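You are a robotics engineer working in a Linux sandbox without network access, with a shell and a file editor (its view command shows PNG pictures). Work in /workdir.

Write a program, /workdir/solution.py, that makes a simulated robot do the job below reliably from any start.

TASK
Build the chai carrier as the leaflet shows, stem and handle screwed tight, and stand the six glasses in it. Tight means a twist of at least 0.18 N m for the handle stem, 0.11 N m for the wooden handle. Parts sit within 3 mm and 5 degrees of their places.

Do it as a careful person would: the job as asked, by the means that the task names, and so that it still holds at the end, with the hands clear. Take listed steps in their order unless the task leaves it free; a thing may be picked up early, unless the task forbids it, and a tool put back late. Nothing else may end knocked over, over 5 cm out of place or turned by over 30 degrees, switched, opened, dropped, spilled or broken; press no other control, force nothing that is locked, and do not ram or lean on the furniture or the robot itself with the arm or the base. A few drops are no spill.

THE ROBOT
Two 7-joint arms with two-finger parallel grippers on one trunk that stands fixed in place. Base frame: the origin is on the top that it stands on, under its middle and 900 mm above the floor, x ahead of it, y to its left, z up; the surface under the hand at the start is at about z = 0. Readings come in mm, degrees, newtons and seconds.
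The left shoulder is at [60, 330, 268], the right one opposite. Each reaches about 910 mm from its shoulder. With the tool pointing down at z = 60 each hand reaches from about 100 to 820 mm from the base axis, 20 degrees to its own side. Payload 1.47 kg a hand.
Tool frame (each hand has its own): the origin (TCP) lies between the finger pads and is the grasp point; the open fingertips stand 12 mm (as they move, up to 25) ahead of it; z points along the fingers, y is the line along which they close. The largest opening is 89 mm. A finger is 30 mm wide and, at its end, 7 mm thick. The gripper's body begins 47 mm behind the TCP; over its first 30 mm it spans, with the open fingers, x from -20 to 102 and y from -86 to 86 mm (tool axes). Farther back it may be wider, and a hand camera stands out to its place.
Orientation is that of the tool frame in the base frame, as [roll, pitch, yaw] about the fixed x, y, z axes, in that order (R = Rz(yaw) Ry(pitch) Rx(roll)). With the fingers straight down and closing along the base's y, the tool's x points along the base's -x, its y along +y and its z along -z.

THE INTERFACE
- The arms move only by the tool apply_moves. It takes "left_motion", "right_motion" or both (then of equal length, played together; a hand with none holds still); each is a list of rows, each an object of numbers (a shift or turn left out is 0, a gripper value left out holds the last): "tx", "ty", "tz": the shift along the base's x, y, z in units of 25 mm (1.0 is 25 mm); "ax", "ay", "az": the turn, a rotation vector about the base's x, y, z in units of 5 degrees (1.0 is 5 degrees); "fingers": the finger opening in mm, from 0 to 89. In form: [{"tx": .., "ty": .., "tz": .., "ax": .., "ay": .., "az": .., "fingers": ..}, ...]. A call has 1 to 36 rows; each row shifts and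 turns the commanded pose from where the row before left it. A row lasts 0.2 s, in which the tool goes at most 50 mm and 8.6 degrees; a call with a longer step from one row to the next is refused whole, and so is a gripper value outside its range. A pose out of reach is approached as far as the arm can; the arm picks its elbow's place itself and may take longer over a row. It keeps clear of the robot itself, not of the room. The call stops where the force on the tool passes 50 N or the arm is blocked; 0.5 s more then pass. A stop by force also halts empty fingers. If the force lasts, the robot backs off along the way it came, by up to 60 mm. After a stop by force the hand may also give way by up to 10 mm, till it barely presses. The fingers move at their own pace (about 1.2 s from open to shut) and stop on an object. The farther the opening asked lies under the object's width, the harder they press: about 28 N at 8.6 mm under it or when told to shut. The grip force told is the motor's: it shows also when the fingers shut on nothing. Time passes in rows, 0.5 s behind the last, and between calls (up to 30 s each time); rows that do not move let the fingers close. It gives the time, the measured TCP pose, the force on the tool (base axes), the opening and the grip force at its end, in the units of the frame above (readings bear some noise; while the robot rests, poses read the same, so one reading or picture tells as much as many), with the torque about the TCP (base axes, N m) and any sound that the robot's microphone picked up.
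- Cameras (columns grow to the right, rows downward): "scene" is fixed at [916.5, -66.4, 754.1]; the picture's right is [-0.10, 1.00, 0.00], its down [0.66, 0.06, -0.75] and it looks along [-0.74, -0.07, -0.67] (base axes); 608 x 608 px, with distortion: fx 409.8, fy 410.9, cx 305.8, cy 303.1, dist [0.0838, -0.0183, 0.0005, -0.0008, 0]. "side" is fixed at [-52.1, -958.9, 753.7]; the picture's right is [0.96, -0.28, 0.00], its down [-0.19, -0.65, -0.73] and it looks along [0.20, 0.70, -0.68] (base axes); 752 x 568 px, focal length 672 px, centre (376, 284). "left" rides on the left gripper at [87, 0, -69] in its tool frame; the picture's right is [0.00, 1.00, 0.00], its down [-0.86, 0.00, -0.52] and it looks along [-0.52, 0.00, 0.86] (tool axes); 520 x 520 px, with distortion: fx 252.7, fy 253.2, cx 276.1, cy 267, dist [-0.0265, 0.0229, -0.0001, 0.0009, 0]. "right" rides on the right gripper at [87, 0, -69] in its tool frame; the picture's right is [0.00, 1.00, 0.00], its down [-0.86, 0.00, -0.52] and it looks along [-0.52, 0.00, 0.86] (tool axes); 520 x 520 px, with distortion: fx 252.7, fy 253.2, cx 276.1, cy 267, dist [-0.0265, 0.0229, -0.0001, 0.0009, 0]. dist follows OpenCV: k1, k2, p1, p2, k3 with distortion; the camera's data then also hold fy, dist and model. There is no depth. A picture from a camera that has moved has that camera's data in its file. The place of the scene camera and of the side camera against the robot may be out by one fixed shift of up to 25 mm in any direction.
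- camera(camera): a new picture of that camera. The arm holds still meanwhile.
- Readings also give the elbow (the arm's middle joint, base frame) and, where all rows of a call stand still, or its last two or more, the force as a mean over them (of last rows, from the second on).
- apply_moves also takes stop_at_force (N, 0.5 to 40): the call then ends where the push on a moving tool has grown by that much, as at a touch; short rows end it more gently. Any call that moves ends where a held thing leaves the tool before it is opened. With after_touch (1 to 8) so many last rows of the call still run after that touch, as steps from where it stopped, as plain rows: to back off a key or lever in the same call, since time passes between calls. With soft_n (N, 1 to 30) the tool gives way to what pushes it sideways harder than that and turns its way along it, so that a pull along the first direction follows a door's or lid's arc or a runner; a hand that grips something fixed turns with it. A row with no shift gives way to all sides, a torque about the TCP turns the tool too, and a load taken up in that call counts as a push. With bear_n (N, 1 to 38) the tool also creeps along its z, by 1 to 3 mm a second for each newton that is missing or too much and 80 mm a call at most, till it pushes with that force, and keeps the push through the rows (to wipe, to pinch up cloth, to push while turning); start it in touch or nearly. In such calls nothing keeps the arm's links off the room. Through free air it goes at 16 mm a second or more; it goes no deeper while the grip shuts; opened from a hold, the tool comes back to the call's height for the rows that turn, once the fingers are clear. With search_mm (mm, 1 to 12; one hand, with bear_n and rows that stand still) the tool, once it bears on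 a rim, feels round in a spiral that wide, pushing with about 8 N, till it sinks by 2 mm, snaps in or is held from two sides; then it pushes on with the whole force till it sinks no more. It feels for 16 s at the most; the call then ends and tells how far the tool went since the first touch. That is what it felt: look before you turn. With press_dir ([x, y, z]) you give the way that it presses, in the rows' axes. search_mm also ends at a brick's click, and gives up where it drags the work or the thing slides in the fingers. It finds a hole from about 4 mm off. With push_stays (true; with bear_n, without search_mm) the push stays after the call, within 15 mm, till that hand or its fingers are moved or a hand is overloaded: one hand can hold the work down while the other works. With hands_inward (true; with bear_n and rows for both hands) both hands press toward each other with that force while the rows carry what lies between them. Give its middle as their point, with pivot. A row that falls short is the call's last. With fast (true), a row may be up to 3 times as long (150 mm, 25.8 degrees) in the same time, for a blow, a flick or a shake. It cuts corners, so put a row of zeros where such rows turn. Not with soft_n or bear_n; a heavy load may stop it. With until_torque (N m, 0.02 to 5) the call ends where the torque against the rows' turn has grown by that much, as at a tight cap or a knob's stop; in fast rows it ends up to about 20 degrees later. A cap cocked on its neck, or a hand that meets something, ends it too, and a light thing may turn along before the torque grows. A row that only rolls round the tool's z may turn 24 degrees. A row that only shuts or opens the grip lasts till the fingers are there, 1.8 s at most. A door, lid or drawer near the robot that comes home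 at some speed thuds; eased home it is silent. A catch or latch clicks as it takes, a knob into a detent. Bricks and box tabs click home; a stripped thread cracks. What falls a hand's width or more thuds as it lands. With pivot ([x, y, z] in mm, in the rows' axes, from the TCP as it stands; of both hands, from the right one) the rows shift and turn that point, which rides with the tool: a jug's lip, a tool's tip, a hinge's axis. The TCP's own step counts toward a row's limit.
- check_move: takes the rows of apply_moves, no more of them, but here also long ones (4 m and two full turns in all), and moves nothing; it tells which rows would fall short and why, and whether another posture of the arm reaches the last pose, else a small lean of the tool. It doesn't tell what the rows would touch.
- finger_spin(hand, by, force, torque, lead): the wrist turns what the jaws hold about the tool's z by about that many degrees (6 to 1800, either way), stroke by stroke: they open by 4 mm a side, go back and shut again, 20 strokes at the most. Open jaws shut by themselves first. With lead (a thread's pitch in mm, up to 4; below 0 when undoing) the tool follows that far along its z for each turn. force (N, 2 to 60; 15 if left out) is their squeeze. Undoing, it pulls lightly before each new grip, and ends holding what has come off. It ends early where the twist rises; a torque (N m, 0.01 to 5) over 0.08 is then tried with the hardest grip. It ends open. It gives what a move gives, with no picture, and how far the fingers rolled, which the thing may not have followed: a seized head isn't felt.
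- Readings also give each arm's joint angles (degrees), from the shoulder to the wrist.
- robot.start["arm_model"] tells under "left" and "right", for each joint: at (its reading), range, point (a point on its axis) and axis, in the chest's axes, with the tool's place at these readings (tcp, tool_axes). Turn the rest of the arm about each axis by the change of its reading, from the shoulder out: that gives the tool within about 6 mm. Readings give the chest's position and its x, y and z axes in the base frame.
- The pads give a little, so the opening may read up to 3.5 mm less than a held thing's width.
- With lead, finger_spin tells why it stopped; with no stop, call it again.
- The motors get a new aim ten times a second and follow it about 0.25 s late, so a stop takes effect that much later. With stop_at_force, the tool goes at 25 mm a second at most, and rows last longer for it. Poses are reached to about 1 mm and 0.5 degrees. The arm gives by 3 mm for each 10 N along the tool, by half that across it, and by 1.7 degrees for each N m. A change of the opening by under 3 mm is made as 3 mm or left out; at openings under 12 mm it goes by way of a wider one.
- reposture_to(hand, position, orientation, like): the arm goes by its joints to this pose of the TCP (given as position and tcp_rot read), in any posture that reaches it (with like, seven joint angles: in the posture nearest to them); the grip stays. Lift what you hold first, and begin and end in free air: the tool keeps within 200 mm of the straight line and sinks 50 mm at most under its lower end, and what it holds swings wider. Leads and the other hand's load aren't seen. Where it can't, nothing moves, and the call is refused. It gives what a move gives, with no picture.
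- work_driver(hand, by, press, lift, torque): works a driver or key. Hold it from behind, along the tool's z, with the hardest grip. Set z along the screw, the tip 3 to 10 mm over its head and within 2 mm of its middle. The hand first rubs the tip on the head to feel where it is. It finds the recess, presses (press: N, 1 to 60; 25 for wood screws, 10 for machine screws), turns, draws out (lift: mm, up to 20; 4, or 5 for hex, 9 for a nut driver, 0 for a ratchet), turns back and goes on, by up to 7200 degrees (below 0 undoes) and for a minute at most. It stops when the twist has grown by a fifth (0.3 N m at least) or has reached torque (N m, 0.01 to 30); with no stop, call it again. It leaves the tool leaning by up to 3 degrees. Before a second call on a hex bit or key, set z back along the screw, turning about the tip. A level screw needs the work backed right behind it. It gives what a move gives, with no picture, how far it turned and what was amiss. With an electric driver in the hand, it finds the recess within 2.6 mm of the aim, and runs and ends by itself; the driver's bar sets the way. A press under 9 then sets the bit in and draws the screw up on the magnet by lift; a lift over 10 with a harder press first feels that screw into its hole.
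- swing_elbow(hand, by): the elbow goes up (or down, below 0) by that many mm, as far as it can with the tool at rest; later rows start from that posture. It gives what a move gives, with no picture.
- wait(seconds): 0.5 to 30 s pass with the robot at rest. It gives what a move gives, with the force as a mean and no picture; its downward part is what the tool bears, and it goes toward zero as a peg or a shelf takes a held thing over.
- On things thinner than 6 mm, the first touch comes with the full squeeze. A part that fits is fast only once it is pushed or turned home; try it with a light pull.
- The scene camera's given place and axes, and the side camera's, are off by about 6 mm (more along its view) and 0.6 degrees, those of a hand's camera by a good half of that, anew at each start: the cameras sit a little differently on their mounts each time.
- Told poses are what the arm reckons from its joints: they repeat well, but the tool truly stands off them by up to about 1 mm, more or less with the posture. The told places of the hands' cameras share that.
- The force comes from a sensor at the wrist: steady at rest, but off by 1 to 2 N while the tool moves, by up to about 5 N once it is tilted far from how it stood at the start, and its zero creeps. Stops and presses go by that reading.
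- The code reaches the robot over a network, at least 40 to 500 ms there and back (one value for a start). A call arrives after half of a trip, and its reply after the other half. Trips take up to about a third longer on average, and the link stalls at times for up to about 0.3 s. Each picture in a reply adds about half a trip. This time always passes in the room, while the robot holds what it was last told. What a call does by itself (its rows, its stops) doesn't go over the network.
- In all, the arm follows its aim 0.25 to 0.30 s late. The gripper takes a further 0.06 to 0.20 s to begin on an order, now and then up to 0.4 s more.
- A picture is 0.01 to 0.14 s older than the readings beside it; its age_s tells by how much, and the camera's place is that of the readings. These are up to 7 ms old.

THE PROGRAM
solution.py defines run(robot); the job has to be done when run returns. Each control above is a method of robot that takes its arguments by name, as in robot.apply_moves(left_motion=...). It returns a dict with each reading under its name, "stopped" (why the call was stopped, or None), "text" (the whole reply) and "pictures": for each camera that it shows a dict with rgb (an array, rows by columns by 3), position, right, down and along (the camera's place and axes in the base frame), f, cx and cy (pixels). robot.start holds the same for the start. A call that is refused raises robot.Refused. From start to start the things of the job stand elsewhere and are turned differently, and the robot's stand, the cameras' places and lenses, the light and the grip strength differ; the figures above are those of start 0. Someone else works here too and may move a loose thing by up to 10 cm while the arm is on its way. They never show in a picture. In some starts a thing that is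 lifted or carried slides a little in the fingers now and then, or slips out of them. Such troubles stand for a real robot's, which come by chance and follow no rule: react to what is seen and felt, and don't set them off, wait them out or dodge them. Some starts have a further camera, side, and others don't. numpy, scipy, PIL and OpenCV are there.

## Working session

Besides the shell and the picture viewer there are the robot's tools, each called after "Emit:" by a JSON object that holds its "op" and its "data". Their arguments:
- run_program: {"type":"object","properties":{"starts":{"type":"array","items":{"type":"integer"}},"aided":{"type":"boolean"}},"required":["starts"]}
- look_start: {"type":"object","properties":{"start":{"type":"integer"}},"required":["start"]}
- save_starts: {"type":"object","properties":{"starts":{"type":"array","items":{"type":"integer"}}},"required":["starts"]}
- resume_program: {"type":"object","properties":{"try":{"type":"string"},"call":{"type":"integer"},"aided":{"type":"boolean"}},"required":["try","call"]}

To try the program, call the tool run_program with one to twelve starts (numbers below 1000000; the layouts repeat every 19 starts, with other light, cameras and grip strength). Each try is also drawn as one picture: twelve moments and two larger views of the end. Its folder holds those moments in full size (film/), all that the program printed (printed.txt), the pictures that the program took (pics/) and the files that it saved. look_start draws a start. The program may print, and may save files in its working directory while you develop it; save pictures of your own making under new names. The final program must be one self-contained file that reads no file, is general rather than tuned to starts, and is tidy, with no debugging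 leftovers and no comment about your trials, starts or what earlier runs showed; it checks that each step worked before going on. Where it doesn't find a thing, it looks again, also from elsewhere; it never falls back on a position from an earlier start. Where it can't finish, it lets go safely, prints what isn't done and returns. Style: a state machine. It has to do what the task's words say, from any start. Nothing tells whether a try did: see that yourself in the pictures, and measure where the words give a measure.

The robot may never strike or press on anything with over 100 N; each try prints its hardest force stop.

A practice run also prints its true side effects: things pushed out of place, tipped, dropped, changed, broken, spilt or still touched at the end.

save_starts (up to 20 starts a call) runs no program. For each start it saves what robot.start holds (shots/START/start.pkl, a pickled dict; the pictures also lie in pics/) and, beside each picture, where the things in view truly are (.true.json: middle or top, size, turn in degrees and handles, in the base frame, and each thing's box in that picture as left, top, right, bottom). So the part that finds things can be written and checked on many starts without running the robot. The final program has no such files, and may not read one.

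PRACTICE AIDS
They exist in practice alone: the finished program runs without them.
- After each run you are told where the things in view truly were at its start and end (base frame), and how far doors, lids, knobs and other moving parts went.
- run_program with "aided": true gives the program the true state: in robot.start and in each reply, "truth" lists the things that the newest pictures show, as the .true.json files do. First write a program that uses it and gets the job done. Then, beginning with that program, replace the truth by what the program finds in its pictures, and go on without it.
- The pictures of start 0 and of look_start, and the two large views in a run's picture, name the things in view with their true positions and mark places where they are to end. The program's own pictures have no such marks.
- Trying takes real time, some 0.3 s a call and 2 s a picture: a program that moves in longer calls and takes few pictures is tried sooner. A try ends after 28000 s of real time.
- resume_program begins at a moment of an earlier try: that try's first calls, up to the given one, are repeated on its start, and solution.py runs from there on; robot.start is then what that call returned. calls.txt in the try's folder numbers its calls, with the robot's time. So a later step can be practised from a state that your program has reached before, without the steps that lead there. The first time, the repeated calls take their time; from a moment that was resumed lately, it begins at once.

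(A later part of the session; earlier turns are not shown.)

```bash
cd /workdir; cat src/f_plan.py src/g_eyes.py
```

```text
# ---------------------------------------------------------------- choosing grips and places

# For each kind: height of the grip on its axis, width there, opening to come with, TCP height to carry at.
Handling = namedtuple('Handling', 'height width opening hover')
HANDLING = {
    'base': Handling(70, 8, 30, 200),
    'rack': Handling(14, 42, 60, 170),
    'pillar': Handling(49, 14, 28, 180),
    'stem': Handling(72, 24, 42, 200),
    'handle': Handling(31, 24, 44, 230),
    'glass': Handling(77, 58, 69, 235),
}
Grip = namedtuple('Grip', 'cost pose width opening')
Grip.__doc__ = "The tool's pose in the frame of the thing that it holds."
Plan = namedtuple('Plan', 'cost arm grip picks targets places')
LEANS = 0, 15, -15, 30, -30, 45
# Further grips on a toppled thing: height on its axis, width there, play of the fingers, leans, cost.
FLANKS = {'pillar': [(30, 14, 8, (90, 120), 30), (21, 14, 8, (90, 120), 35)],
          'stem': [(31, 17, 14, (90, 75, 105, 60, 120), 0), (18, 17, 10, (90, 120), 35)],
          'glass': [(42, 52, 8, (90, 75, 115), 30), (14, 46, 8, (90, 115, 135), 35)],
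          'handle': [(18.5, 80, 9, (30, 150), 0), (23.5, 80, 9, (60, 90), 5), (9, 80, 9, (120,), 50)]}


def grips(thing, leans):
    """The ways to hold the thing as it stands or lies now, cheapest first."""
    height, width, opening, _ = HANDLING[thing.kind]
    if thing.kind == 'rack':  # it is held by the web between two of its holes
        back = max(height, fingertip(width) + 2 - thing.place[2]) - 3
        return [Grip(12 * (x != 0) + 3 * abs(lean), shift(x, 0, 3) @ tool(0, lean) @ shift(z=-back), width, opening)
                for lean in ((0, 10, -10, 20, -20) if thing.place[2] > 10 else (0,)) for x in (0, -78, 78)]
    bar = thing.kind == 'handle'  # it is held across its bar while it stands, else from end to end
    if thing.upright:
        return [Grip(abs(lean), shift(z=height) @ tool(90 * bar, lean), width, opening) for lean in leans]
    # A thing that lies is taken aslant near its top to be stood up, or anyhow to be laid down elsewhere.
    choices = [(height - (16 if thing.kind == 'pillar' else 4), width, 14, lean, .5 * max(0, abs(lean) - 45))
               for lean in (-45, -30, -60, 60, 75, -75, 90, -90, 110, -110, -125) if not bar]
    choices += [(height, width, play, side * lean, cost + abs(lean - leans[0]) / 2)
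                for height, width, play, leans, cost in FLANKS[thing.kind] for lean in leans for side in (-1, 1)]
    found = []
    for height, width, play, lean, cost in choices:
        sin, cos = np.sin(np.radians(abs(lean))), np.cos(np.radians(lean))
        back = max(0, fingertip(width) + (15.5 * abs(cos) + 2.5 - LYING[thing.kind][0]) / sin)
        found.append(Grip(cost, shift(z=height - 14 * cos) @ tool(0, lean) @ shift(z=-back), width, width + play))
    return sorted(found, key=lambda grip: grip.cost)


class Planner:
    def __init__(self, world, arms):
        self.world, self.arms, self.random = world, arms, np.random.default_rng(0)

    def stations(self, arm, thing, grip, poses, costs=0):
        """Stations for the tool poses, with the thing in this grip."""
        beneath = {'rack': self.world.all('rest'), 'handle': self.world.built('stem')}.get(thing.kind, [])
        bulk = arm.bulk(grip.opening, thing, inverse(grip.pose))
        return arm.stations(poses, costs, bulk, [thing] + beneath, HANDLING[thing.kind].hover) if poses else []

    def picks(self, arm, thing, grip):
        poses = [pose @ grip.pose for pose in thing.likenesses(thing.pose)]
        return self.stations(arm, thing, grip, [pose for pose in poses if pose[2, 2] < -.4])

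    def places(self, arm, thing, grip, targets):
        """Stations that put the thing, held so, at one of the (cost, pose) targets."""
        return self.stations(arm, thing, grip, [pose @ grip.pose for _, pose in targets],
                             np.array([cost for cost, _ in targets]))

    def plan(self, thing, targets, leans=LEANS):
        """The cheapest arm and grip that take the thing from where it is to a target, if any does."""
        best = None
        for grip in grips(thing, leans):
            if best and best.cost < grip.cost + 30:
                break
            for arm in self.arms:
                picks = self.picks(arm, thing, grip)
                places = picks and self.places(arm, thing, grip, targets)
                cost = places and grip.cost + picks[0].cost + places[0].cost + 24 / len(places)
                if places and (not best or cost < best.cost):
                    best = Plan(cost, arm, grip, picks, targets, places)
        return best

    def hindrance(self, thing, planning, *arguments):
        """The loose thing that most keeps a way of planning from a plan, and the zones to take it out of."""
        things = self.world.things
        movable = [other for other in self.world.loose('glass', 'stem') if other is not thing]
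        self.world.things = [other for other in things if other not in movable]
        plan = movable and planning(thing, *arguments)
        self.world.things = things
        if not plan:
            return None
        poses, balls = np.array([plan.picks[0].pose, plan.places[0].pose]), hand_balls(plan.grip.opening)
        worst = min(movable, key=lambda other: (other.distance(apply(poses, balls[:, :3])) - balls[:, 3]).min())
        return worst, [Thing('zone', shift(*pose[:2, 3])) for pose in poses]

    def spots(self, thing, avoid=(), count=8):
        """Free (cost, place) spots on the table, well apart, the handiest for both arms first."""
        x, y = np.meshgrid(np.arange(110, self.world.edge - 30, 15), np.arange(-450, 451, 15))
        grid = np.c_[x.ravel(), y.ravel(), np.full(x.size, 12.)]
        others = [other for other in self.world.things if other is not thing] + self.arms[0].trunk + list(avoid)
        gaps = np.min([other.distance(grid + other.place[2] * UP) for other in others], 0)
        gaps -= {'glass': 29, 'stem': 25}.get(thing.kind, 40)
        costs = 800 / np.clip(gaps, 1, 70) + 30 * (norm(grid - thing.place) < 60) + 3 * self.random.random(len(grid))
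        for arm in self.arms:
            reach = norm((grid - arm.shoulder)[:, :2])
            costs += .5 * np.maximum(0, 240 - reach) + .15 * np.maximum(0, reach - 540)
        found = []
        for index in np.argsort(costs):
            if gaps[index] > 20 and len(found) < count and all(norm(grid[index] - place) > 60 for _, place in found):
                found.append((costs[index], grid[index] * (1, 1, 0)))
        return found

    def standing_spots(self, thing, avoid=()):
        return [(cost, shift(*place) @ turn(z=angle))
                for cost, place in self.spots(thing, avoid) for angle in range(0, 360, 30)]

    def lying_spots(self, thing, avoid=()):
        return [(cost, lying(thing.kind, place, direction))
                for cost, place in self.spots(thing, avoid) for direction in range(0, 360, 30)]

    def relay(self, thing, avoid):
        """A plan to move a thing elsewhere: upright if one grip does that, else lying so that the next one does."""
        plan = thing.kind != 'pillar' and self.plan(thing, self.standing_spots(thing, avoid))
        if thing.upright or plan and plan.cost < 85:
            return plan
        grip = grips(thing, ())[0]
        laid = [(cost, pose @ turn(z=180)) for cost, pose in self.lying_spots(thing, avoid)]
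        laid = [(station.cost, pose) for arm in self.arms for station in self.places(arm, thing, grip, laid)[:15]
                for pose in thing.likenesses(station.pose @ inverse(grip.pose))]
        return self.plan(thing, laid) or plan

    def roll(self, thing):
        """The arm and stations that put closed fingertips on a toppled thing, and its way into the open."""
        bar = thing.kind == 'handle'

        def crowding(way):
            points = apply(thing.pose, thing.points) + (48 if bar else 25) * way
            gaps = [other.distance(points) for other in self.world.things if other is not thing]
            gaps += [part.distance(points) - 40 for part in self.arms[0].trunk] + [self.world.edge + 10 - points[:, 0]]
            return np.exp(-np.array(gaps) / 25).sum() * self.random.uniform(1, 1.3)

        way = min(circle(12) if bar else np.outer((1, -1), thing.pose[:3, 1]), key=crowding)
        plumb = thing.middle + np.outer(range(40), UP)
        top = plumb[thing.distance(plumb) < 0][-1]
        hands = [(lean + abs(skew) / 2, turn(*lean * np.cross(UP, way)) @ tool(heading(way) + flip + skew))
                 for lean in (0, 20, 35) for flip in (0, 180) for skew in (0, -25, 25)]
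        costs, poses = zip(*[(cost + 2 * lead, shift(*top + lead * way) @ hand @ shift(z=-fingertip(0)))
                             for lead in (-11, -4, 3, 9) for cost, hand in hands])
        plans = [(arm, arm.stations(poses, np.array(costs), arm.bulk(0), [thing], 180)) for arm in self.arms]
        plans = sorted((plan for plan in plans if plan[1]), key=lambda plan: plan[1][0].cost)
        if not plans:
            raise Trouble(f'no finger reaches the {thing.kind}')
        return *plans[0], way

    def site(self):
        """Where the base should stand for the build, and the loose things that are in its way there."""
        base, right = self.world.one('base'), self.arms[0]
        steps = np.arange(-240, 241, 12)
        moves = np.array(np.meshgrid(steps, steps, np.arange(-90, 91, 10))).reshape(3, -1).T

        def poses(moves):
            stack = np.tile(base.pose, (len(moves), 1, 1))
            stack[:, :3, :3] = Rotation.from_euler('z', moves[:, 2:], degrees=True).as_matrix() @ base.pose[:3, :3]
            stack[:, :2, 3] += moves[:, :2]
            return stack

        stack = poses(moves)
        corners, centres = apply(stack, CORNERS)[..., :2], stack[:, :2, 3]
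        seats = np.concatenate([corners, apply(stack, PADS)[..., :2]], 1)
        nearest = np.repeat((130, 208, 145), (4, 2, 4))  # to a shoulder: the corners, the middle pads, the outer pads
        spare = np.min([norm(seats - arm.shoulder[:2]) - nearest for arm in self.arms], (0, 2))
        good = (spare > 0) & (norm(corners - right.shoulder[:2]).max(1) < 600)
        good &= (norm(corners).min(1) > 105) & (norm(centres) > 190) & (centres[:, 0] < self.world.edge - 85)
        good &= (corners[..., 0].min(1) > 40) & (corners[..., 0].max(1) < self.world.edge)
        costs = norm(moves * (1, 1, 2)) + (60 + 3 * np.maximum(0, 15 - spare)) * moves.any(1)
        moves, costs = moves[good], costs[good]
        loose = self.world.loose('glass', 'stem')
        fixed = self.world.loose('rack', 'rest', 'board') + right.trunk
        blocked = np.zeros((len(loose + fixed), len(moves)), bool)
        for row, thing in enumerate(loose + fixed):
            points = apply(thing.pose, thing.points)
            points = np.c_[points[:, :2], np.full(len(points), 8.)][points[:, 2] < 40]
            margin = min(12, base.distance(points).min() - .5)
            for share in (.2, .4, .6, .8, 1):
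                local = abs(apply(inverse(poses(moves * share)), points))
                blocked[row] |= box_distance(local[..., 0] - 130, local[..., 1] - 84).min(1) < margin
        costs = costs + 150 * blocked[:len(loose)].sum(0) + 1e6 * blocked[len(loose):].any(0)
        if not len(costs) or costs.min() > 1e6:
            return base.pose, []
        best = costs.argmin()
        return poses(moves[best:best + 1])[0], [thing for thing, hit in zip(loose, blocked[:, best]) if hit]


# ---------------------------------------------------------------- finding the things

CELL = 4
COUNTS = {'base': 1, 'rack': 1, 'handle': 1, 'stem': 1, 'pillar': 4, 'glass': 6}
# The least contrast along its outline for a sighting of a thing, and for a part that is looked for in its seat.
CONTRAST = {'base': .35, 'rack': .3, 'deck': .3, 'handle': .25, 'stem': .35, 'pillar': .33, 'glass': .2}
SEATED_CONTRAST = {'pillar': .16, 'rack': .16, 'stem': .16, 'handle': .16, 'brim': .1}


def cells(x_low, x_high, y_low, y_high):
    x, y = np.meshgrid(np.arange(x_low, x_high, CELL), np.arange(y_low, y_high, CELL), indexing='ij')
    return np.stack([x, y, 0 * x], -1).astype(float)


def stances(kind):
    """The ways a thing may rest: its pose at the origin, heights to look at, turns to try, whether on any ground."""
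    if kind in PLATES:
        top = SHAPES[kind][0].heights[1]
        return [(shift(z=foot), [foot + top], range(0, 180, 5), not foot)
                for foot in ((20, 0) if kind == 'rack' else (0,))]
    on_side = lying(kind, (0, 0), 0), [LYING[kind][0]], range(0, 180 if kind == 'pillar' else 360, 15), True
    if kind == 'handle':
        level = (shift(z=BOARD), BOARD + 26, False), (shift(), 26, True), (shift(z=32) @ turn(y=180), 12, True)
        return [(pose, [height], range(0, 180, 15), anywhere) for pose, height, anywhere in level] + [on_side]
    if kind == 'pillar':  # in a hole, or on top of the board or the base
        return [(shift(z=foot), [foot + 22, foot + 44], [0], False) for foot in (BOARD - 10, BOARD)] + [on_side]
    return [(shift(), {'stem': [12, 40, 68], 'glass': [20, 50, 78]}[kind], [0], False), on_side]


def template(thing, height):
    """Weights that add up the evidence inside a thing's section and take off that round it."""
    half = CELL * (42 if thing.kind in PLATES else 16)
    grid = cells(-half, half + 1, -half, half + 1) + (height - .1) * UP
    distance = thing.distance(grid)
    inside, around = distance < 0, (distance > 3) & (distance < 13)
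    if thing.kind in PLATES:
        rounds = norm((grid[:, :, None] - apply(thing.pose, PADS))[..., :2]).min(-1)
        inside, around = inside & (rounds > 28), around | (rounds < 22)
    return inside / inside.sum() - around / around.sum()


def candidates(kind, views, ground, count):
    """The likeliest poses of a kind of thing on a grid of places, well apart."""
    def section(height):
        evidence = seen = 0
        for view in views:
            pixels = view.project(grid + height * UP)
            weight = pick_out(view.open, pixels) / norm(grid - view.pose[:3, 3]) ** 4
            evidence += weight * pick_out(view.evidence[SHAPES[kind][0].material], pixels)
            seen += weight
        return evidence / np.maximum(seen, 1e-20)

    for stance, heights, turns, anywhere in stances(kind):
        grid = ground * (1, 1, anywhere)
        sections = [section(height) for height in heights]
        poses = [turn(z=angle) @ stance for angle in turns]
        scores = np.array([np.mean([cv2.filter2D(picture, -1, template(Thing(kind, pose), height))
                                    for picture, height in zip(sections, heights)], 0) for pose in poses])
        for _ in range(count):
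            index, *cell = np.unravel_index(scores.argmax(), scores.shape)
            if scores.max() < .15:
                break
            yield shift(*grid[tuple(cell)]) @ poses[index]
            if turns[-1] > 180:
                yield shift(*grid[tuple(cell)]) @ turn(z=180) @ poses[index]
            scores[:, norm(grid - grid[tuple(cell)]) < (24 if kind == 'pillar' else 44)] = 0


def collides(thing, others):
    """Whether a thing would be where another already is."""
    core = apply(thing.pose, np.linspace(.15, .85, 5)[:, None] * thing.points[:, 2].max() * UP)
    if thing.upright and thing.kind != 'pillar':
        core = np.r_[core, core * (1, 1, 0) + 8 * UP]
    return any(other.distance(core).min() < (18 if thing.kind == 'glass' else 4) for other in others)


class Eyes:
    def __init__(self, robot, world, arms):
        self.robot, self.world, self.arms = robot, world, arms
        self.calibrated = set()

    def look(self, arm):
        return View(self.robot.camera(camera=arm.name)['pictures'][arm.name], arm)

    def find(self, kind, views, count, known, grid=cells(-100, 560, -800, 640)):
        """Up to so many things of a kind that the views show, besides the known ones."""
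        sightings = []
        for pose in candidates(kind, views, self.world.ground(grid, kind), count + 2):
            thing = Thing(kind, pose)
            if not collides(thing, known):
                near = sorted(views, key=lambda view: -view.shows(thing) / norm(view.pose[:3, 3] - thing.place))
                sightings.append(fit(thing, near[:6], (8, 4, 2, 2) if kind in PLATES else (5, 3, 2)))
        found = {}
        for pose, score, seen in sorted(sightings, key=lambda sighting: -sighting.score):
            thing = Thing(kind, pose)
            if score > CONTRAST[kind] and not collides(thing, [*known, *found]):
                found[thing] = seen
        return [thing for thing, seen in found.items() if seen > .6][:count]

    def follow(self, views, thing, tolerance=12):
        """The pose of a thing that should be about where it was, or None if the views don't show it there."""
        pose, score, seen = fit(thing, views, (7, 4, 2, 2))
        near = norm(Thing(thing.kind, pose).middle - thing.middle) < tolerance
        shiny = thing.pieces[0].material == 'brass'
        return pose if near and score > CONTRAST[thing.kind] * (.7 if shiny else 1) and seen > .12 else None

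    def calibrate(self, arm, views):
        """Finds how a hand's camera sits on its mount, from views of the base all round."""
        base = self.world.one('base')
        pose, score, _ = fit(base, [view for view in views if view.arm is arm], (14, 8, 4, 2, 2), mount=True)
        if score < .55:
            arm.mount = np.eye(4)
            raise Trouble(f'the {arm.name} camera does not show the base clearly')
        self.calibrated.add(arm)
        self.world.move(base, pose)

    def find_carrier(self, views):
        """Finds the base, and with it what is built in."""
        world = self.world
        if not world.all('base'):
            world.things += self.find('base', views, 1, [])
        elif not self.follow_carrier(views):
            base = world.one('base')
            for top in self.find(world.top().kind, views, 1, []):
                world.move(base, top.pose @ turn(z=180 * (top.pose[:, 0] @ base.pose[:, 0] < 0)))

    def follow_carrier(self, views):
        pose = self.follow(views, self.world.top(), 20) if views else None
        if pose is not None:
            self.world.move(self.world.one('base'), pose)
        return pose is not None

    def find_built(self, views):
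        """Takes note of parts that have come to rest in the seats now due."""
        world, kind = self.world, self.world.due()
        base = world.one('base')
        for seat in world.open_seats(kind) if kind else []:
            for angle in range(0, 180, 12 if kind == 'handle' else 180):
                trial = Thing(kind, base.pose @ shift(z=5 * (kind in TWISTS)) @ seat @ turn(z=angle))
                if self.offset(views, trial) is not None:
                    trial.seat = inverse(base.pose) @ trial.pose
                    world.things.append(trial)
                    break

    def offset(self, views, part):
        """How far a part shows off its pose on the carrier, or None if the views don't show it there."""
        part = Thing('brim', part.pose) if part.kind == 'glass' else part
        views = [view for view in views if view.shows(part) > .5]
        if not views:
            return None
        if part.kind == 'rack':
            pose, score, _ = fit(part, views, spread=(3, 3, 8, 3, 3, 1))
        else:
            pose, score, _ = fit(part, views, (3, 2, 2), (2, 2, 0, 0, 0, 4 * (part.kind == 'handle')))
        offsets = apply(pose - part.pose, part.points)
        return offsets.mean(0) if score > SEATED_CONTRAST[part.kind] and norm(offsets).max() < 4.5 else None

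    def find_parts(self, views):
        """Finds all loose parts anew; returns whether none is missing."""
        world = self.world
        self.find_built(views)
        stands = world.all('rest') + world.all('board')
        known = world.carrier() + self.arms[0].trunk
        for kind in list(COUNTS)[1:]:
            missing = COUNTS[kind] - sum(thing.kind == kind for thing in known)
            brass = [thing for thing in known if thing.kind in ('stem', 'pillar')]
            known += self.find(kind, [view.without(brass) for view in views], missing, known) if missing else []
        parts = [thing for thing in known if thing.kind in COUNTS]
        if not stands:
            stands += [Thing('rest', thing.pose @ shift(z=-20)) for thing in parts if thing.kind == 'rack']
            stands += [Thing('board', shift(*thing.place[:2]) @ turn(z=90)) for thing in parts
                       if thing.kind in ('pillar', 'handle')]
            world.edge = max(thing.middle[0] for thing in parts) + 25
        world.things = parts + stands
        return len(parts) == sum(COUNTS.values())

    def newcomers(self, view, place):
        """Takes note of glasses that now stand near a place; returns whether there are any."""
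        grid = cells(place[0] - 160, place[0] + 160, place[1] - 160, place[1] + 160)
        found = self.find('glass', [view], 2, self.world.things + self.arms[0].trunk, grid)
        found = [glass for glass in found if glass.upright and glass.place[0] < self.world.edge + 20
                 and fit(glass, [view], (2,)).score > .3]
        self.world.things += found
        return bool(found)

    def inspect(self, arm):
        """Looks whether the rack has tipped or slid in the fingers, and takes note of it."""
        view, held = self.look(arm), arm.pose @ arm.hold
        pose, score, _ = max((fit(Thing('rack', arm.pose @ turn(y=tip) @ arm.hold), [view], (12, 6, 2, 2),
                                  (5, 2, 5, 1, 8, 2), arm.pose) for tip in (0, -12, 12)), key=lambda seen: seen.score)
        if score > .25 and norm(apply(pose - held, arm.load.points)).mean() > 3.5:
            arm.hold = inverse(arm.pose) @ pose
```

```bash
cd /workdir; cat src/h_hands.py
```

```text
# ---------------------------------------------------------------- handling the things

PITCH = 1.25  # of both threads
ROUND_ABOUT = [shift(*1.2 * ring * way) for ring in range(5) for way in circle(6 * ring or 1)]
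TURNED_ABOUT = [turn(z=angle) for angle in (0, .4, -.4, .8, -.8)] + ROUND_ABOUT[1:7]
# How far above its seat each part meets a hole or a stud, and how it feels its way in there.
ENTRIES = {'pillar': [(10, ROUND_ABOUT)], 'rack': [(22, ROUND_ABOUT), (10, TURNED_ABOUT)],
           'stem': [(16, ROUND_ABOUT)], 'handle': [(12, ROUND_ABOUT)]}


class Hands:
    """Picking, placing, inserting and screwing, each checked by sight or by feel."""

    def __init__(self, world, eyes, planner):
        self.world, self.eyes, self.planner = world, eyes, planner

    def hover(self, arm, stations):
        """Brings the hand over the first of the stations that the arm can go down to."""
        arm.other.park()
        for station in stations[:6]:
            with suppress(Refusal):
                arm.travel(station.posture, station.hover)
                if arm.reaches(station.pose):
                    return station
            arm.barred.append(station.posture)
        raise Trouble(f'the {arm.name} hand cannot get there')

    def approach(self, arm, thing, stations, short=0):
        """Looks at a thing from above a station and comes down, or so far short; returns that pose as now seen."""
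        station = self.hover(arm, stations)
        on_thing = inverse(thing.pose) @ station.pose
        view = self.eyes.look(arm)
        seen = self.eyes.follow([view], thing)
        if seen is None:
            raise Trouble(f'the {thing.kind} is not where it was')
        self.world.move(thing, seen)
        if self.eyes.newcomers(view, thing.place):
            raise Trouble(f'a glass has been moved next to the {thing.kind}')
        pose = seen @ on_thing
        if (arm.glide(shift(z=station.hover[2, 3] - pose[2, 3]) @ pose, shift(z=42) @ pose)
                or arm.glide(shift(z=short) @ pose, pace=5, stop_at_force=7)):
            arm.barred.append(station.posture)
            if self.world.beyond(pose):
                self.world.leeway = 3
            raise Trouble(f'the hand is stopped on its way down to the {thing.kind}')
        return pose

    def grasp(self, thing, plan):
        arm, grip = plan.arm, plan.grip
        arm.move(grip.opening)
        pose = self.approach(arm, thing, plan.picks)
        x, _, z = (inverse(arm.pose) @ pose)[:3, 3]
        arm.move(0 if grip.width < 20 else grip.width - 10)
        if abs(arm.opening - grip.width) > 5:
            raise Trouble(f'the fingers have no proper grip on the {thing.kind}')
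        arm.load, arm.grip, arm.hold = thing, grip, shift(x, 0, z) @ inverse(grip.pose)

    def pick(self, thing, plan):
        arm = plan.arm
        self.grasp(thing, plan)
        thing.seat = None
        clear = arm.berth(thing) @ arm.aim
        arm.move(shift(z=3) @ arm.aim, shift(z=4) @ clear, shift(z=20) @ clear, pace=6)
        arm.rise(HANDLING[thing.kind].hover)

    def carry(self, arm, targets, onto=None):
        """Brings the load over the best of the (cost, pose) targets, on the table or on a thing; returns that pose."""
        for _ in range(4):
            frame = onto.pose if onto else np.eye(4)
            stations = self.planner.places(arm, arm.load, arm.grip._replace(pose=inverse(arm.hold)),
                                           [(cost, frame @ pose) for cost, pose in targets])
            target = self.hover(arm, stations).pose @ arm.hold
            if not arm.holds():
                raise Trouble(f'the {arm.load.kind} has left the fingers')
            if arm.load.kind == 'rack':  # it fills the camera's view
                return inverse(frame) @ target
            view = self.eyes.look(arm)
            if onto and view.shows(self.world.top()) > .15 and not self.eyes.follow_carrier([view]):
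                raise Trouble('the carrier is not where it was')
            if not self.eyes.newcomers(view, target[:3, 3]):
                return inverse(frame) @ target
        raise Trouble(f'no place stays free for the {arm.load.kind}')

    def release(self, arm, pose, seat=None):
        thing = arm.load
        arm.load, thing.seat = None, seat
        self.world.move(thing, pose)
        arm.move(arm.grip.opening, shift(z=24) @ arm.aim, pace=8)
        arm.rise(HANDLING[thing.kind].hover)

    def lower(self, arm, pose):
        """Lowers the load till it touches; returns how far the hand then is above its place for the pose."""
        down, posture = pose @ inverse(arm.hold), arm.posture
        above = arm.aim[2, 3] - down[2, 3]
        if arm.glide(shift(z=above) @ down, shift(z=min(48, above)) @ down):
            arm.barred.append(posture)
            raise Trouble(f'the {arm.name} hand is stopped on its way down')
        arm.glide(shift(z=8) @ down, pace=5, stop_at_force=3) or arm.glide(shift(z=-6) @ down, pace=2, stop_at_force=3)
        height = (arm.pose - down)[2, 3]
        if not arm.holds():
            raise Trouble(f'the {arm.load.kind} has left the fingers')
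        if height > 24:
            raise Trouble(f'the {arm.load.kind} met something on its way down')
        return height

    def set_down(self, arm, pose, seat=None):
        self.lower(arm, pose)
        self.release(arm, pose, seat)

    def retake(self, arm, thing, pose):
        """Takes a thing that was just set down at a pose again, in the same grip, and lifts it a little."""
        down = pose @ inverse(arm.hold)
        arm.move(shift(z=42) @ down)
        arm.move(down, pace=5, stop_at_force=7)
        arm.move(arm.grip.width - 10)
        arm.load = thing
        arm.move(shift(z=8) @ down, pace=4)

    def gauge(self, arm, pose):
        """Touches the load down beside the pose at which it enters, to learn how far it has slid in the fingers."""
        if arm.load.kind == 'rack':
            self.eyes.inspect(arm)
        slid = self.lower(arm, shift(*9 * arm.aim[:3, 1]) @ pose)
        if slid < -5:
            raise Trouble(f'the {arm.load.kind} finds nothing beneath it')
        arm.hold = shift(*-slid * arm.aim[2, :3]) @ arm.hold
        arm.move(shift(z=3) @ arm.aim)

    def enter(self, arm, pose, depth, offsets):
        """Pecks round about where the load goes in, so far above its pose; returns that pose as felt, or None."""
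        force, torque = arm.force, arm.torque

        def touches():
            return arm.push - force[2] > 3 or norm(arm.torque - torque) > .15

        for offset in offsets:
            entry = shift(z=depth) @ pose @ offset @ inverse(arm.hold)
            arm.move(shift(z=2.5) @ entry, shift(z=-3) @ entry, pace=1.5)
            for _ in range(4):  # a load that has sunk a little is on a bevel, which pushes it the right way
                aside = (arm.force - force)[:2]
                if touches() and (arm.pose - entry)[2, 3] < -1.1 and norm(aside) > 1:
                    arm.move(shift(*.6 * aside / norm(aside)) @ arm.aim)
            if not touches():
                return shift(z=3 - depth) @ arm.aim @ arm.hold
            arm.move(shift(z=5.5) @ arm.aim)
            if touches():
                break
        return None

    def insert(self, arm, pose):
        """Enters the load stage by stage, and anew with a wider search if that fails; returns its pose as felt."""
        stages = ENTRIES[arm.load.kind]
        for pecks in 19, 37, 61:
            self.gauge(arm, shift(z=stages[0][0]) @ pose)
            felt = pose
            for depth, offsets in stages:
                felt = None if felt is None else self.enter(arm, felt, depth, offsets[:pecks])
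            if felt is not None:
                return felt
            arm.move(shift(z=40) @ arm.aim, pace=8)
        raise Trouble(f'the {arm.load.kind} does not go in')

    def push_home(self, arm, pose, seat=None):
        free = arm.push
        arm.move(shift(z=-.8) @ pose @ inverse(arm.hold), pace=3)
        if arm.push - free > 12:
            raise Trouble(f'the {arm.load.kind} sticks on its way in')
        self.release(arm, pose, seat)

    def meet_thread(self, arm, pose):
        """Lets the load down its stud to where the thread begins, with a wiggle in case it catches on the way."""
        for _ in range(2):
            arm.glide(pose @ inverse(arm.hold), pace=1, stop_at_force=4)
            pressed = shift(z=-1.5) @ arm.aim
            arm.move(pressed, pressed @ turn(z=4), pressed)

    def put_back(self, arm):
        """Puts the load down where it came from or, if that has failed, on a free spot."""
        thing = arm.load
        arm.rise(HANDLING[thing.kind].hover, pace=10)
        spots = [] if thing.kind in PLATES else self.planner.standing_spots(thing)
        if spots and not thing.upright:
            spots += [(cost + 50, like) for cost, pose in self.planner.lying_spots(thing)
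                      for like in thing.likenesses(pose)]
        targets = [(cost + 200, pose) for cost, pose in spots]
        if not (targets and thing.taken_back):
            targets += [(0, pose) for pose in thing.likenesses(arm.berth(thing) @ thing.pose)]
        thing.taken_back = True
        pose = self.carry(arm, targets)
        if thing.kind == 'pillar' and thing.upright and 3 < pose[2, 3] < 9:  # its foot was in a hole
            self.push_home(arm, self.insert(arm, pose))
        else:
            self.set_down(arm, pose)

    def roll_out(self, thing):
        """Rolls or drags a toppled thing a little way into the open, under the closed fingertips."""
        arm, stations, way = self.planner.roll(thing)
        arm.move(0)
        pose = self.approach(arm, thing, stations, short=12)
        lead = (apply(pose, fingertip(0) * UP[None])[0] - thing.middle) @ way
        stroke, share = (48, 1) if thing.kind == 'handle' else (26 - 2 * lead, .5)
        arm.glide(shift(z=-8) @ pose, pace=3, stop_at_force=3)
        arm.move(shift(z=-1) @ arm.aim)
        arm.glide(shift(*stroke * way) @ arm.aim, pace=4, stop_at_force=12)
        arm.rise(180, pace=15)
        thing.pose = shift(*share * stroke * way) @ thing.pose

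    def set_aside(self, thing, avoid=()):
        """Moves a thing to a handier spot, or else what is in the way of that."""
        for _ in range(3):
            plan = thing.kind not in ('base', 'rack') and self.planner.relay(thing, avoid)
            if plan:
                self.pick(thing, plan)
                self.set_down(plan.arm, self.carry(plan.arm, plan.targets))
                return
            hindrance = thing.kind not in ('base', 'rack') and self.planner.hindrance(thing, self.planner.relay, avoid)
            if not hindrance:
                break
            thing, avoid = hindrance[0], [*avoid, *hindrance[1]]
        if thing.upright:
            raise Trouble(f'no grip moves the {thing.kind}')
        self.roll_out(thing)

    def make_room(self, thing, targets, leans):
        """Helps a thing that can't be taken to its targets as matters stand."""
        self.set_aside(*self.planner.hindrance(thing, self.planner.plan, targets, leans) or [thing])

    def slide_base(self, pose):
        """Takes the base by its stud and moves it just above the table."""
        base = self.world.one('base')
        targets = [(0, pose) for pose in base.likenesses(pose)]
        plan = self.planner.plan(base, targets)
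        if not plan:
            return self.make_room(base, targets, LEANS)
        arm, move = plan.arm, pose @ inverse(base.pose)
        self.grasp(base, plan)
        try:
            arm.move(shift(z=6) @ arm.aim, pace=3)
            arm.move(move @ arm.aim, pace=10)
            arm.glide(shift(z=-9) @ arm.aim, pace=2, stop_at_force=5)
        finally:
            self.release(arm, pose)

    def screw(self, arm):
        """Turns the part in the fingers down its thread, stroke by stroke, till the twist says that it is tight."""
        part, base = arm.load, self.world.one('base')
        bar, wanted = part.kind == 'handle', 1.4 * TWISTS[part.kind]
        axis, free, resumed = arm.aim[:2, 3], arm.torque[2], part.turned != 0

        def centred():
            return shift(*axis, arm.aim[2, 3]) @ tool(heading(-arm.aim[:, 0]))

        def roll(angle, twist, **options):
            before = arm.pose
            stopped = arm.glide(*rolled(arm.aim, angle, PITCH), twist=twist, **options)
            angle = (heading(before[:, 0]) - heading(arm.pose[:, 0]) + 30) % 360 - 30
            part.turned += angle
            part.seat = part.seat @ turn(z=-angle)
            part.pose = base.pose @ part.seat
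            return stopped

        for _ in range(24):
            stroke = min(arm.roll_room(1) - 30, 180 if bar else 270)
            brisk = part.turned + stroke < 3 * 360 and not resumed
            if stroke > 0 and roll(stroke, 20 if brisk else 8, until_torque=.52 * wanted + .02 * bar):
                for _ in range(10):
                    roll(3, 1)
                    if arm.torque[2] - free > wanted:
                        if part.turned < 2.5 * 360:
                            raise Trouble(f'the {part.kind} jams before it is down')
                        part.tight = True
                        return
            top = shift(z=32 * bar) @ centred()
            back = rolled(top, -180 if bar else -min(arm.roll_room(-1), 285))
            arm.move(arm.grip.opening, centred(), top, *back, shift(z=-32 * bar) @ back[-1], twist=23)
            free = arm.torque[2]
            arm.move(arm.grip.width - 10)
            if not arm.holds():
                raise Trouble(f'the fingers have lost the {part.kind}')
        raise Trouble(f'the {part.kind} does not get tight')
```

```bash
cd /workdir; cat src/i_job.py; cat build.sh; cat dev/x_log.py
```

```text
# ---------------------------------------------------------------- the job

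class Job:
    """The state machine. Each state does one piece of work and names the next state."""

    MOST_TROUBLES = 14
    MOST_STEPS = 90

    def __init__(self, robot):
        self.world, readings = World(), dict(robot.start)
        self.arms = right, left = [Arm(robot, name, readings, self.world) for name in ('right', 'left')]
        right.other, left.other = left, right
        self.eyes = Eyes(robot, self.world, self.arms)
        self.planner = Planner(self.world, self.arms)
        self.hands = Hands(self.world, self.eyes, self.planner)
        self.troubles = []

    def run(self):
        state = self.survey
        for _ in range(self.MOST_STEPS):
            try:
                state = state()
            except (Trouble, np.linalg.LinAlgError) as trouble:
                self.troubles.append(str(trouble))
                state = self.recover
            if state is None:
                return
            if len(self.troubles) > self.MOST_TROUBLES:
                break
        self.give_up()

    # Helpers

    def next_step(self):
        kind = self.world.due()
        if kind in TWISTS and self.world.built(kind):
            return self.screw_tight
        return {'pillar': self.fit_part, 'rack': self.fit_part, 'stem': self.start_thread, 'glass': self.stand_glass,
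                'handle': self.start_thread, None: self.verify}[kind]

    def view_from(self, arm, choices):
        """A view from the cheapest of the (cost, pose) choices that the arm reaches, as a list of one or none."""
        costs, poses = zip(*choices)
        stations = arm.stations(poses, np.array(costs), arm.bulk(89), [], 0)
        return [self.eyes.look(arm)] if stations and self.hands.hover(arm, stations) else []

    def sweep(self, arm, x):
        """Views of the arm's side of the table from high up."""
        return [view for y in ((380, 170, -40) if arm.shoulder[1] > 0 else (-540, -330, -110))
                for view in self.view_from(arm, [(cost, shift(x, y, 380) @ tool(yaw, lean)) for cost, yaw, lean in
                                                 ((0, 0, 15), (5, 20, 15), (5, -20, 15), (10, 180, 22))])]

    def circle_base(self, arm):
        """Three views of the base with the hand turned all round."""
        x, y, _ = self.world.one('base').place
        over = shift(np.clip(x, 250, 330), np.clip(y, arm.shoulder[1] - 510, arm.shoulder[1] + 510), 240)
        stations = arm.stations([over @ tool(yaw) for yaw in range(0, 360, 15)], 0, arm.bulk(89), [], 0)
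        wound = 120 * np.sign(arm.shoulder[1])
        self.hands.hover(arm, sorted(stations, key=lambda station: station.cost + .3 * abs(station.posture[6] - wound)))
        views, step = [self.eyes.look(arm)], min(arm.roll_room(1) / 2, 120)
        for _ in range(2):
            arm.move(*rolled(arm.aim, step), twist=23)
            views.append(self.eyes.look(arm))
        return views

    def fetch(self, kind, seats, leans=LEANS):
        """Brings a loose part over one of the seats: the arm and that seat, or None if it had to make room first."""
        base = self.world.one('base')
        # The nearest part first, but those that lie flat on the table last.
        parts = sorted(self.world.loose(kind), key=lambda part: (part.middle[2] < BOARD, norm(part.place - base.place)))
        if not parts:
            raise Trouble(f'no loose {kind} was found')
        seats = [(0, pose) for seat in seats for pose in parts[0].likenesses(seat)]
        targets = [(0, base.pose @ seat) for _, seat in seats]
        ready = [part for part in parts if part.upright or kind == 'pillar']
        for part in ready:
            plan = self.planner.plan(part, targets, leans)
            if plan:
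                if kind == 'rack':
                    self.hands.hover(plan.arm, plan.places)
                    self.confirm([self.eyes.look(plan.arm)])
                self.hands.pick(part, plan)
                return plan.arm, self.hands.carry(plan.arm, seats, base)
        if ready:
            self.hands.make_room(ready[0], targets, leans)
        else:
            self.hands.set_aside(parts[0])
        return None

    def confirm(self, views, *parts):
        """Checks that the carrier is in its place and the parts in their seats; returns how far off each one is."""
        if not self.eyes.follow_carrier(views):
            raise Trouble('the carrier is not where it was')
        offsets = [self.eyes.offset(views, part) for part in parts]
        for part, offset in zip(parts, offsets):
            if offset is None:
                part.seat = None
                raise Trouble(f'the {part.kind} does not show in its seat')
        return offsets

    # States

    def survey(self):
        """Looks the table over with both hands, again from elsewhere if something is missing."""
        views = []
        for x in 330, 230:
            for arm in self.arms[::-1]:
                views += self.sweep(arm, x)
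                self.eyes.find_carrier(views)
                if arm not in self.eyes.calibrated and self.world.all('base'):
                    views += self.circle_base(arm)
                    self.eyes.calibrate(arm, views)
            if len(self.eyes.calibrated) == 2 and self.eyes.find_parts(views):
                break
        return self.next_step() if self.world.built('pillar') else self.clear_site

    def clear_site(self):
        """Sees to it that all seats on the base are in reach, and stands the stem up while there is room for that."""
        pose, in_way = self.planner.site()
        lying_stems = [stem for stem in self.world.loose('stem') if not stem.upright]
        if in_way:
            self.hands.set_aside(in_way[0], [Thing('base', pose)])
        elif not np.allclose(pose, self.world.one('base').pose, atol=.01):
            self.hands.slide_base(pose)
        elif lying_stems:
            self.hands.set_aside(lying_stems[0])
        else:
            return self.next_step()
        return self.clear_site

    def fit_part(self):
        """Sets a pillar in its hole, or the rack on the pillars once they show upright from all round."""
        kind = self.world.due()
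        if kind == 'rack':
            self.confirm(self.circle_base(self.arms[0]), *self.world.built('pillar'))
        brought = self.fetch(kind, self.world.open_seats(kind))
        if brought:
            arm, seat = brought
            part = arm.load
            self.hands.push_home(arm, self.hands.insert(arm, self.world.one('base').pose @ seat), seat)
            self.confirm([self.eyes.look(arm)], part)
        return self.next_step()

    def start_thread(self):
        """Sets the stem or the handle on its stud, so that the handle will end along the carrier."""
        kind = self.world.due()
        brought = self.fetch(kind, [seat @ turn(z=81) for seat in self.world.open_seats(kind)], leans=(0,))
        if brought:
            arm, seat = brought
            pose = self.hands.insert(arm, self.world.one('base').pose @ seat)
            self.hands.meet_thread(arm, pose)
            arm.load.seat = seat
            self.world.move(arm.load, pose)
            if norm((arm.hold @ arm.grip.pose)[:3, 3]) > 4:
                self.hands.release(arm, shift(z=5) @ pose, seat)
        return self.next_step()

    def screw_tight(self):
        part = self.world.one(self.world.due())
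        arm = next((arm for arm in self.arms if arm.load is part), None)
        if arm is None:
            plan = self.planner.plan(part, [(0, pose) for pose in part.likenesses(part.pose)], leans=(0,))
            if not plan:
                raise Trouble(f'no grip turns the {part.kind}')
            self.hands.grasp(part, plan)
            arm = plan.arm
        try:
            self.hands.screw(arm)
        finally:
            self.hands.release(arm, part.pose, part.seat)
        return self.next_step()

    def stand_glass(self):
        """Stands a glass in the rack, and sets it down anew while it shows off the middle of its hole."""
        seats = self.world.open_seats('glass')
        middle = [seat for seat in seats if seat[0, 3] == 0]
        brought = self.fetch('glass', middle or seats)
        if brought:
            arm, seat = brought
            glass, pose = arm.load, self.world.one('base').pose @ seat
            for last in False, False, True:
                self.hands.set_down(arm, pose, seat)
                offset, = self.confirm([self.eyes.look(arm)], glass)
                if last or norm(offset) < 1.5:
                    break
                self.hands.retake(arm, glass, pose)
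                pose = shift(*-offset) @ pose
        return self.next_step()

    def verify(self):
        """Looks the finished carrier over and takes the hands away."""
        self.confirm([view for arm in self.arms for view in self.sweep(arm, 330)], *self.world.built('glass'))
        for arm in self.arms:
            arm.park()
        print('The chai carrier is built and the six glasses stand in it.')

    def recover(self):
        """Frees and raises the hands after a trouble."""
        for arm in self.arms:
            if arm.load and arm.holds() and arm.load.seat is None:
                self.hands.put_back(arm)
            arm.load = None
            if arm.aim[2, 3] < 200:
                arm.glide(min(arm.opening + 10, 89), shift(z=24) @ arm.aim, pace=8)
            with suppress(Trouble):
                arm.rise(240)
        return self.survey

    def give_up(self):
        """Lets go of what the hands hold, on whatever is below, and tells what is left."""
        for arm in self.arms:
            try:
                if arm.load:
                    arm.glide(shift(z=10 - arm.aim[2, 3]) @ arm.aim, pace=5, stop_at_force=4)
                    arm.glide(arm.grip.opening)
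                    arm.load = None
                arm.rise(250, pace=15)
            except Trouble as trouble:
                self.troubles.append(str(trouble))
        left = [f'{kind} ({len(self.world.open_seats(kind))})' for kind in SEATS if self.world.open_seats(kind)]
        left += [f'tightening the {kind}' for kind in TWISTS if not any(part.tight for part in self.world.built(kind))]
        print('Not done:', ', '.join(left) or 'parking the arms')
        print('Last troubles:', '; '.join(self.troubles[-3:]))


def run(robot):
    Job(robot).run()
#!/bin/bash
# build.sh [extra dev files]: concatenates the parts into solution.py
cd /workdir; cat src/*.py "$@" > solution.py; python -m pyflakes solution.py 2>/dev/null; wc -l solution.py
# ---- development logging (never in the final file)
import pickle, time, traceback
np.set_printoptions(precision=1,suppress=True,linewidth=200)
KINDS={'carrier base':'base','glass rack':'rack','brass pillar':'pillar','chai glass':'glass','handle stem':'stem','wooden handle':'handle'}
LOG=open('log.txt','w',buffering=1); J=[None]; N=[0]; TRUTH=[[]]; SEEN={}; T0=time.time()
def log(*a): print('%6.1f'%J[0].arms[0].readings['clock'],*a,file=LOG)
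def desc(x):
    if isinstance(x,Thing): return f'{x.kind}{x.middle.round(0)}'
    if isinstance(x,Arm): return x.name
    if isinstance(x,Plan): return f'plan({x.cost:.0f},{x.arm.name},g{x.grip.cost:.0f})'
    if isinstance(x,np.ndarray) and x.shape==(4,4): return f'{x[:3,3]}'
    if isinstance(x,(str,int,float,bool,np.floating,np.bool_)) or x is None: return str(round(x,1) if isinstance(x,float) else x)
    return ''
def trace(cls,name,after=None,before=True):
    f=getattr(cls,name)
    def g(s,*a,**k):
        if before: log(name,*[desc(x) for x in a])
        try: r=f(s,*a,**k)
        except Trouble as t:
            if not getattr(t,'told',0): t.told=1; log('TROUBLE in',name,':',t)
            raise
        if after: after(s,r,*a)
        return r
    setattr(cls,name,g)
for n in 'survey clear_site fit_part start_thread screw_tight stand_glass verify recover give_up'.split(): trace(Job,n)
for n in 'put_back set_aside slide_base roll_out retake'.split(): trace(Hands,n)
def true_of(kind,c):
    ts=[t for t in TRUTH[0] if KINDS[t['name']]==kind]
    return min(ts,key=lambda t:norm(t['centre']-c)) if ts else None
def cmp(thing,pose=None):
    th=Thing(thing.kind,thing.pose if pose is None else pose); t=true_of(th.kind,th.middle)
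    return '' if not t else f"true-est {t['centre']-th.middle} yaw {t['yaw']} est {heading(th.pose[:,0]):.1f} tilt {t['tilt']}"
trace(Hands,'grasp',lambda s,r,thing,plan: log('  grasped w',plan.arm.opening,'hold',plan.arm.hold[:3,3],'F',plan.arm.read('wrist_force'),'q',plan.arm.posture))
trace(Hands,'insert',lambda s,r,arm,pose,*a: log('  inserted off',(r-pose)[:2,3],'F',arm.read('wrist_force'),'T',arm.readings[arm.name+'_torque']),False)
trace(Hands,'lower',lambda s,r,arm,pose: log('  lowered %.1f'%r,'SLID' if abs(r)>2.5 else '',(arm.pose@arm.hold-pose)[:2,3],'F',arm.read('wrist_force')),False)
trace(Eyes,'follow',lambda s,r,views,thing,*a: log('  follow',desc(thing),'LOST' if r is None else ('moved %s '%(r-thing.pose)[:2,3]+cmp(thing,r)),'score %.2f seen %.2f'%LAST[0][1:]),False)
trace(Eyes,'offset',lambda s,r,views,thing: (r is not None or len(views)==1 or thing.seat is not None) and log('  shows',desc(thing),r is not None,'score %.2f'%LAST[0].score,(LAST[0].pose-thing.pose)[:3,3],cmp(thing)),False)
def _insp(s,r,a):
    th=Thing(a.load.kind,a.pose@a.hold); t=true_of(th.kind,th.middle)
    d=None if not t else (t['centre']-th.middle)@a.pose[:3,:3]
    log('  inspect',a.hold[:3,3],'w',a.opening,'true-est(tool)',d,'tilt',t and t['tilt'],'est tilt %.1f'%np.degrees(np.arccos(min(1,th.pose[2,2]))),'MISSED' if t and norm(d)>3.5 else '')
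trace(Eyes,'inspect',_insp,False)
trace(Hands,'enter',lambda s,r,arm,pose,*a: (r is None or norm((r-pose)[:2,3])>.1 or abs(r-pose).max()>.001) and log('  PECKS',None if r is None else (r-pose)[:2,3]),False)
trace(Eyes,'newcomers',lambda s,r,*a: r and log('  NEWCOMER',desc(s.world.things[-1]),cmp(s.world.things[-1])),False)
trace(Eyes,'find_parts',lambda s,r,*a: log('  parts',r,*[desc(t)+'*'*(t.seat is not None)+'_'*(not t.upright) for t in s.world.things if t.kind in COUNTS]),False)
LAST=[Sighting(np.eye(4),0,0)]; _fit=fit
def fit(*a,**k): LAST[0]=_fit(*a,**k); return LAST[0]
def _look(s,arm):
    r=s.robot.camera(camera=arm.name); d=dict(r['pictures'][arm.name]); TRUTH[0]=[t for t in r.get('truth') or [] if t['name'] in KINDS]
    tag=[f.name for f in traceback.extract_stack() if f.name in('run','roll_out','sweep','circle_base','grasp','carry','inspect','fetch','fit_part','stand_glass')][-1]; tag={'fit_part':'confirm','stand_glass':'confirm'}.get(tag,tag)
    d.update(truth=r.get('truth'),tool=arm.pose,w=arm.opening,arm=arm.name,load=arm.load and arm.load.kind,hold=arm.hold,mount=arm.mount,
             world=[(t.kind,t.pose,t.seat) for t in s.world.things],clock=arm.readings['clock'])
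    pickle.dump(d,open(f'p{N[0]:03d}_{tag}.pkl','wb'))
    if tag not in('sweep','circle_base'): log('  picture',N[0],tag)
    N[0]+=1; return View(r['pictures'][arm.name],arm)
Eyes.look=_look
_call=Arm.call; CALLS=open('moves.txt','w',buffering=1)
def _c(s,control,**k):
    try: r=_call(s,control,**k)
    except Refusal as t: log('  REFUSED',t,s.name,s.posture,'->',np.array(k.get('like',[])),'other',s.other.posture); raise
    R=s.readings; snd=[l for l in R['text'].split('\n') if 'sound' in l or 'heard' in l]
    print('%6.1f'%R['clock'],control,s.name,len(k.get(s.name+'_motion',[])),{x:k[x] for x in k if x in('stop_at_force','until_torque')},s.pose[:3,3],'w',s.opening,'F',s.read('wrist_force'),'T',R[s.name+'_torque'],'q',s.posture,(r or '')[:70],snd or '',file=CALLS)
    if snd or r and not(set(k)&{'stop_at_force','until_torque'}) or r and 'left the' in r: log('  EVENT',control,r,snd,s.pose[:3,3])
    return r
Arm.call=_c
_screw=Hands.screw
def _s(s,arm):
    p=arm.load; y=heading(p.seat[:,0])
    try: _screw(s,arm)
    finally: log('  screwed',p.kind,'turned %.0f'%p.turned,'yaw %.0f -> %.0f'%(y,heading(p.seat[:,0])),'T',arm.readings[arm.name+'_torque'],'z',arm.pose[2,3])
Hands.screw=_s
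def run(robot):
    j=J[0]=Job(robot)
    try: j.run()
    finally: log('END troubles',len(j.troubles),'real %.0f cpu %.0f'%(time.time()-T0,time.process_time())); print('troubles',len(j.troubles))
Job.MOST_TROUBLES=9
_next=Job.next_step
def _n(s):
    if s.arms[0].readings['clock']>2200: s.troubles+=['dev time limit']*9
    return _next(s)
Job.next_step=_n
```

```bash
cd /workdir/runs; ls | tail -14; ls 045_start412 | head; sed -n 155,215p 045_start412/calls.txt | cut -c1-220; ls 045_start412/pics | sed -n 55,110p | tr '\n' ' '
```

```text
044_start260
044_start261
045_start412
045_start413
045_start414
045_start415
045_start416
045_start417
045_start418
045_start419
045_start420
045_start421
045_start422
045_start423
calls.txt
film
film.png
pics
printed.txt
solution.py
155 300.7 s check_move
156 301.1 s camera
157 303.4 s apply_moves
158 306.1 s apply_moves
159 307.9 s apply_moves
160 309.9 s apply_moves
161 311.7 s apply_moves
162 314.4 s reposture_to
163 314.8 s check_move
164 315.2 s camera
165 317.5 s apply_moves
166 319.9 s apply_moves
167 321.1 s apply_moves
168 324.0 s apply_moves
169 325.2 s apply_moves
170 327.1 s apply_moves
171 328.4 s apply_moves
172 330.4 s apply_moves
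173 331.5 s apply_moves
174 333.5 s apply_moves
175 334.7 s apply_moves
176 336.7 s apply_moves
177 337.9 s apply_moves
178 339.9 s apply_moves
179 341.0 s apply_moves
180 343.0 s apply_moves
181 344.2 s apply_moves
182 346.4 s apply_moves
183 347.5 s apply_moves
184 349.5 s apply_moves
185 350.7 s apply_moves
186 352.6 s apply_moves
187 353.8 s apply_moves
188 355.7 s apply_moves
189 356.9 s apply_moves
190 358.8 s apply_moves
191 360.0 s apply_moves
192 361.9 s apply_moves
193 363.1 s apply_moves
194 365.1 s apply_moves
195 366.3 s apply_moves
196 368.3 s apply_moves
197 369.5 s apply_moves
198 371.5 s apply_moves
199 372.6 s apply_moves
200 374.6 s apply_moves
201 375.8 s apply_moves
202 377.8 s apply_moves
203 379.0 s apply_moves
204 380.1 s apply_moves
205 381.7 s apply_moves
206 384.3 s apply_moves
207 385.8 s apply_moves
208 386.3 s camera
209 390.0 s reposture_to
210 390.4 s check_move
211 390.9 s camera
212 393.3 s apply_moves
213 393.8 s camera
214 396.3 s apply_moves
215 396.7 s camera
183_right.json 183_right.png 188_right.json 188_right.png 197_right.json 197_right.png 245_right.json 245_right.png 248_right.json 248_right.png 250_right.json 250_right.png 252_right.json 252_right.png 255_right.json 255_right.png 261_right.json 261_right.png 271_right.json 271_right.png 281_right.json 281_right.png 286_right.json 286_right.png 294_right.json 294_right.png 337_right.json 337_right.png 345_right.json 345_right.png 352_right.json 352_right.png 362_right.json 362_right.png 370_left.json 370_left.png 379_left.json 379_left.png 386_left.json 386_left.png 390_left.json 390_left.png 399_left.json 399_left.png 406_left.json 406_left.png 410_left.json 410_left.png 419_left.json 419_left.png 424_left.json 424_left.png 427_left.json 427_left.png 432_right.json 432_right.png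 
```

```bash
cd /workdir; cp solution.py dev/final_045.py; cat > solution.py <<'EOF'
import numpy as np
def run(robot):
    s = robot.start
    print({k: s[k] for k in ('right_position','right_tcp_rot','right_wrist_force','right_torque','right_gripper_width','right_finger_force')})
    r = robot.camera(camera='right')
    r2 = robot.camera(camera='scene')
    seen=set()
    for t in (r.get('truth') or [])+(r2.get('truth') or []):
        if t['name'] in ('brass pillar','carrier base') and tuple(np.round(t['centre'])) not in seen:
            seen.add(tuple(np.round(t['centre']))); print(t['name'], t['centre'], t.get('tilt'), t.get('yaw'))
EOF
```

```text
(no output)
```

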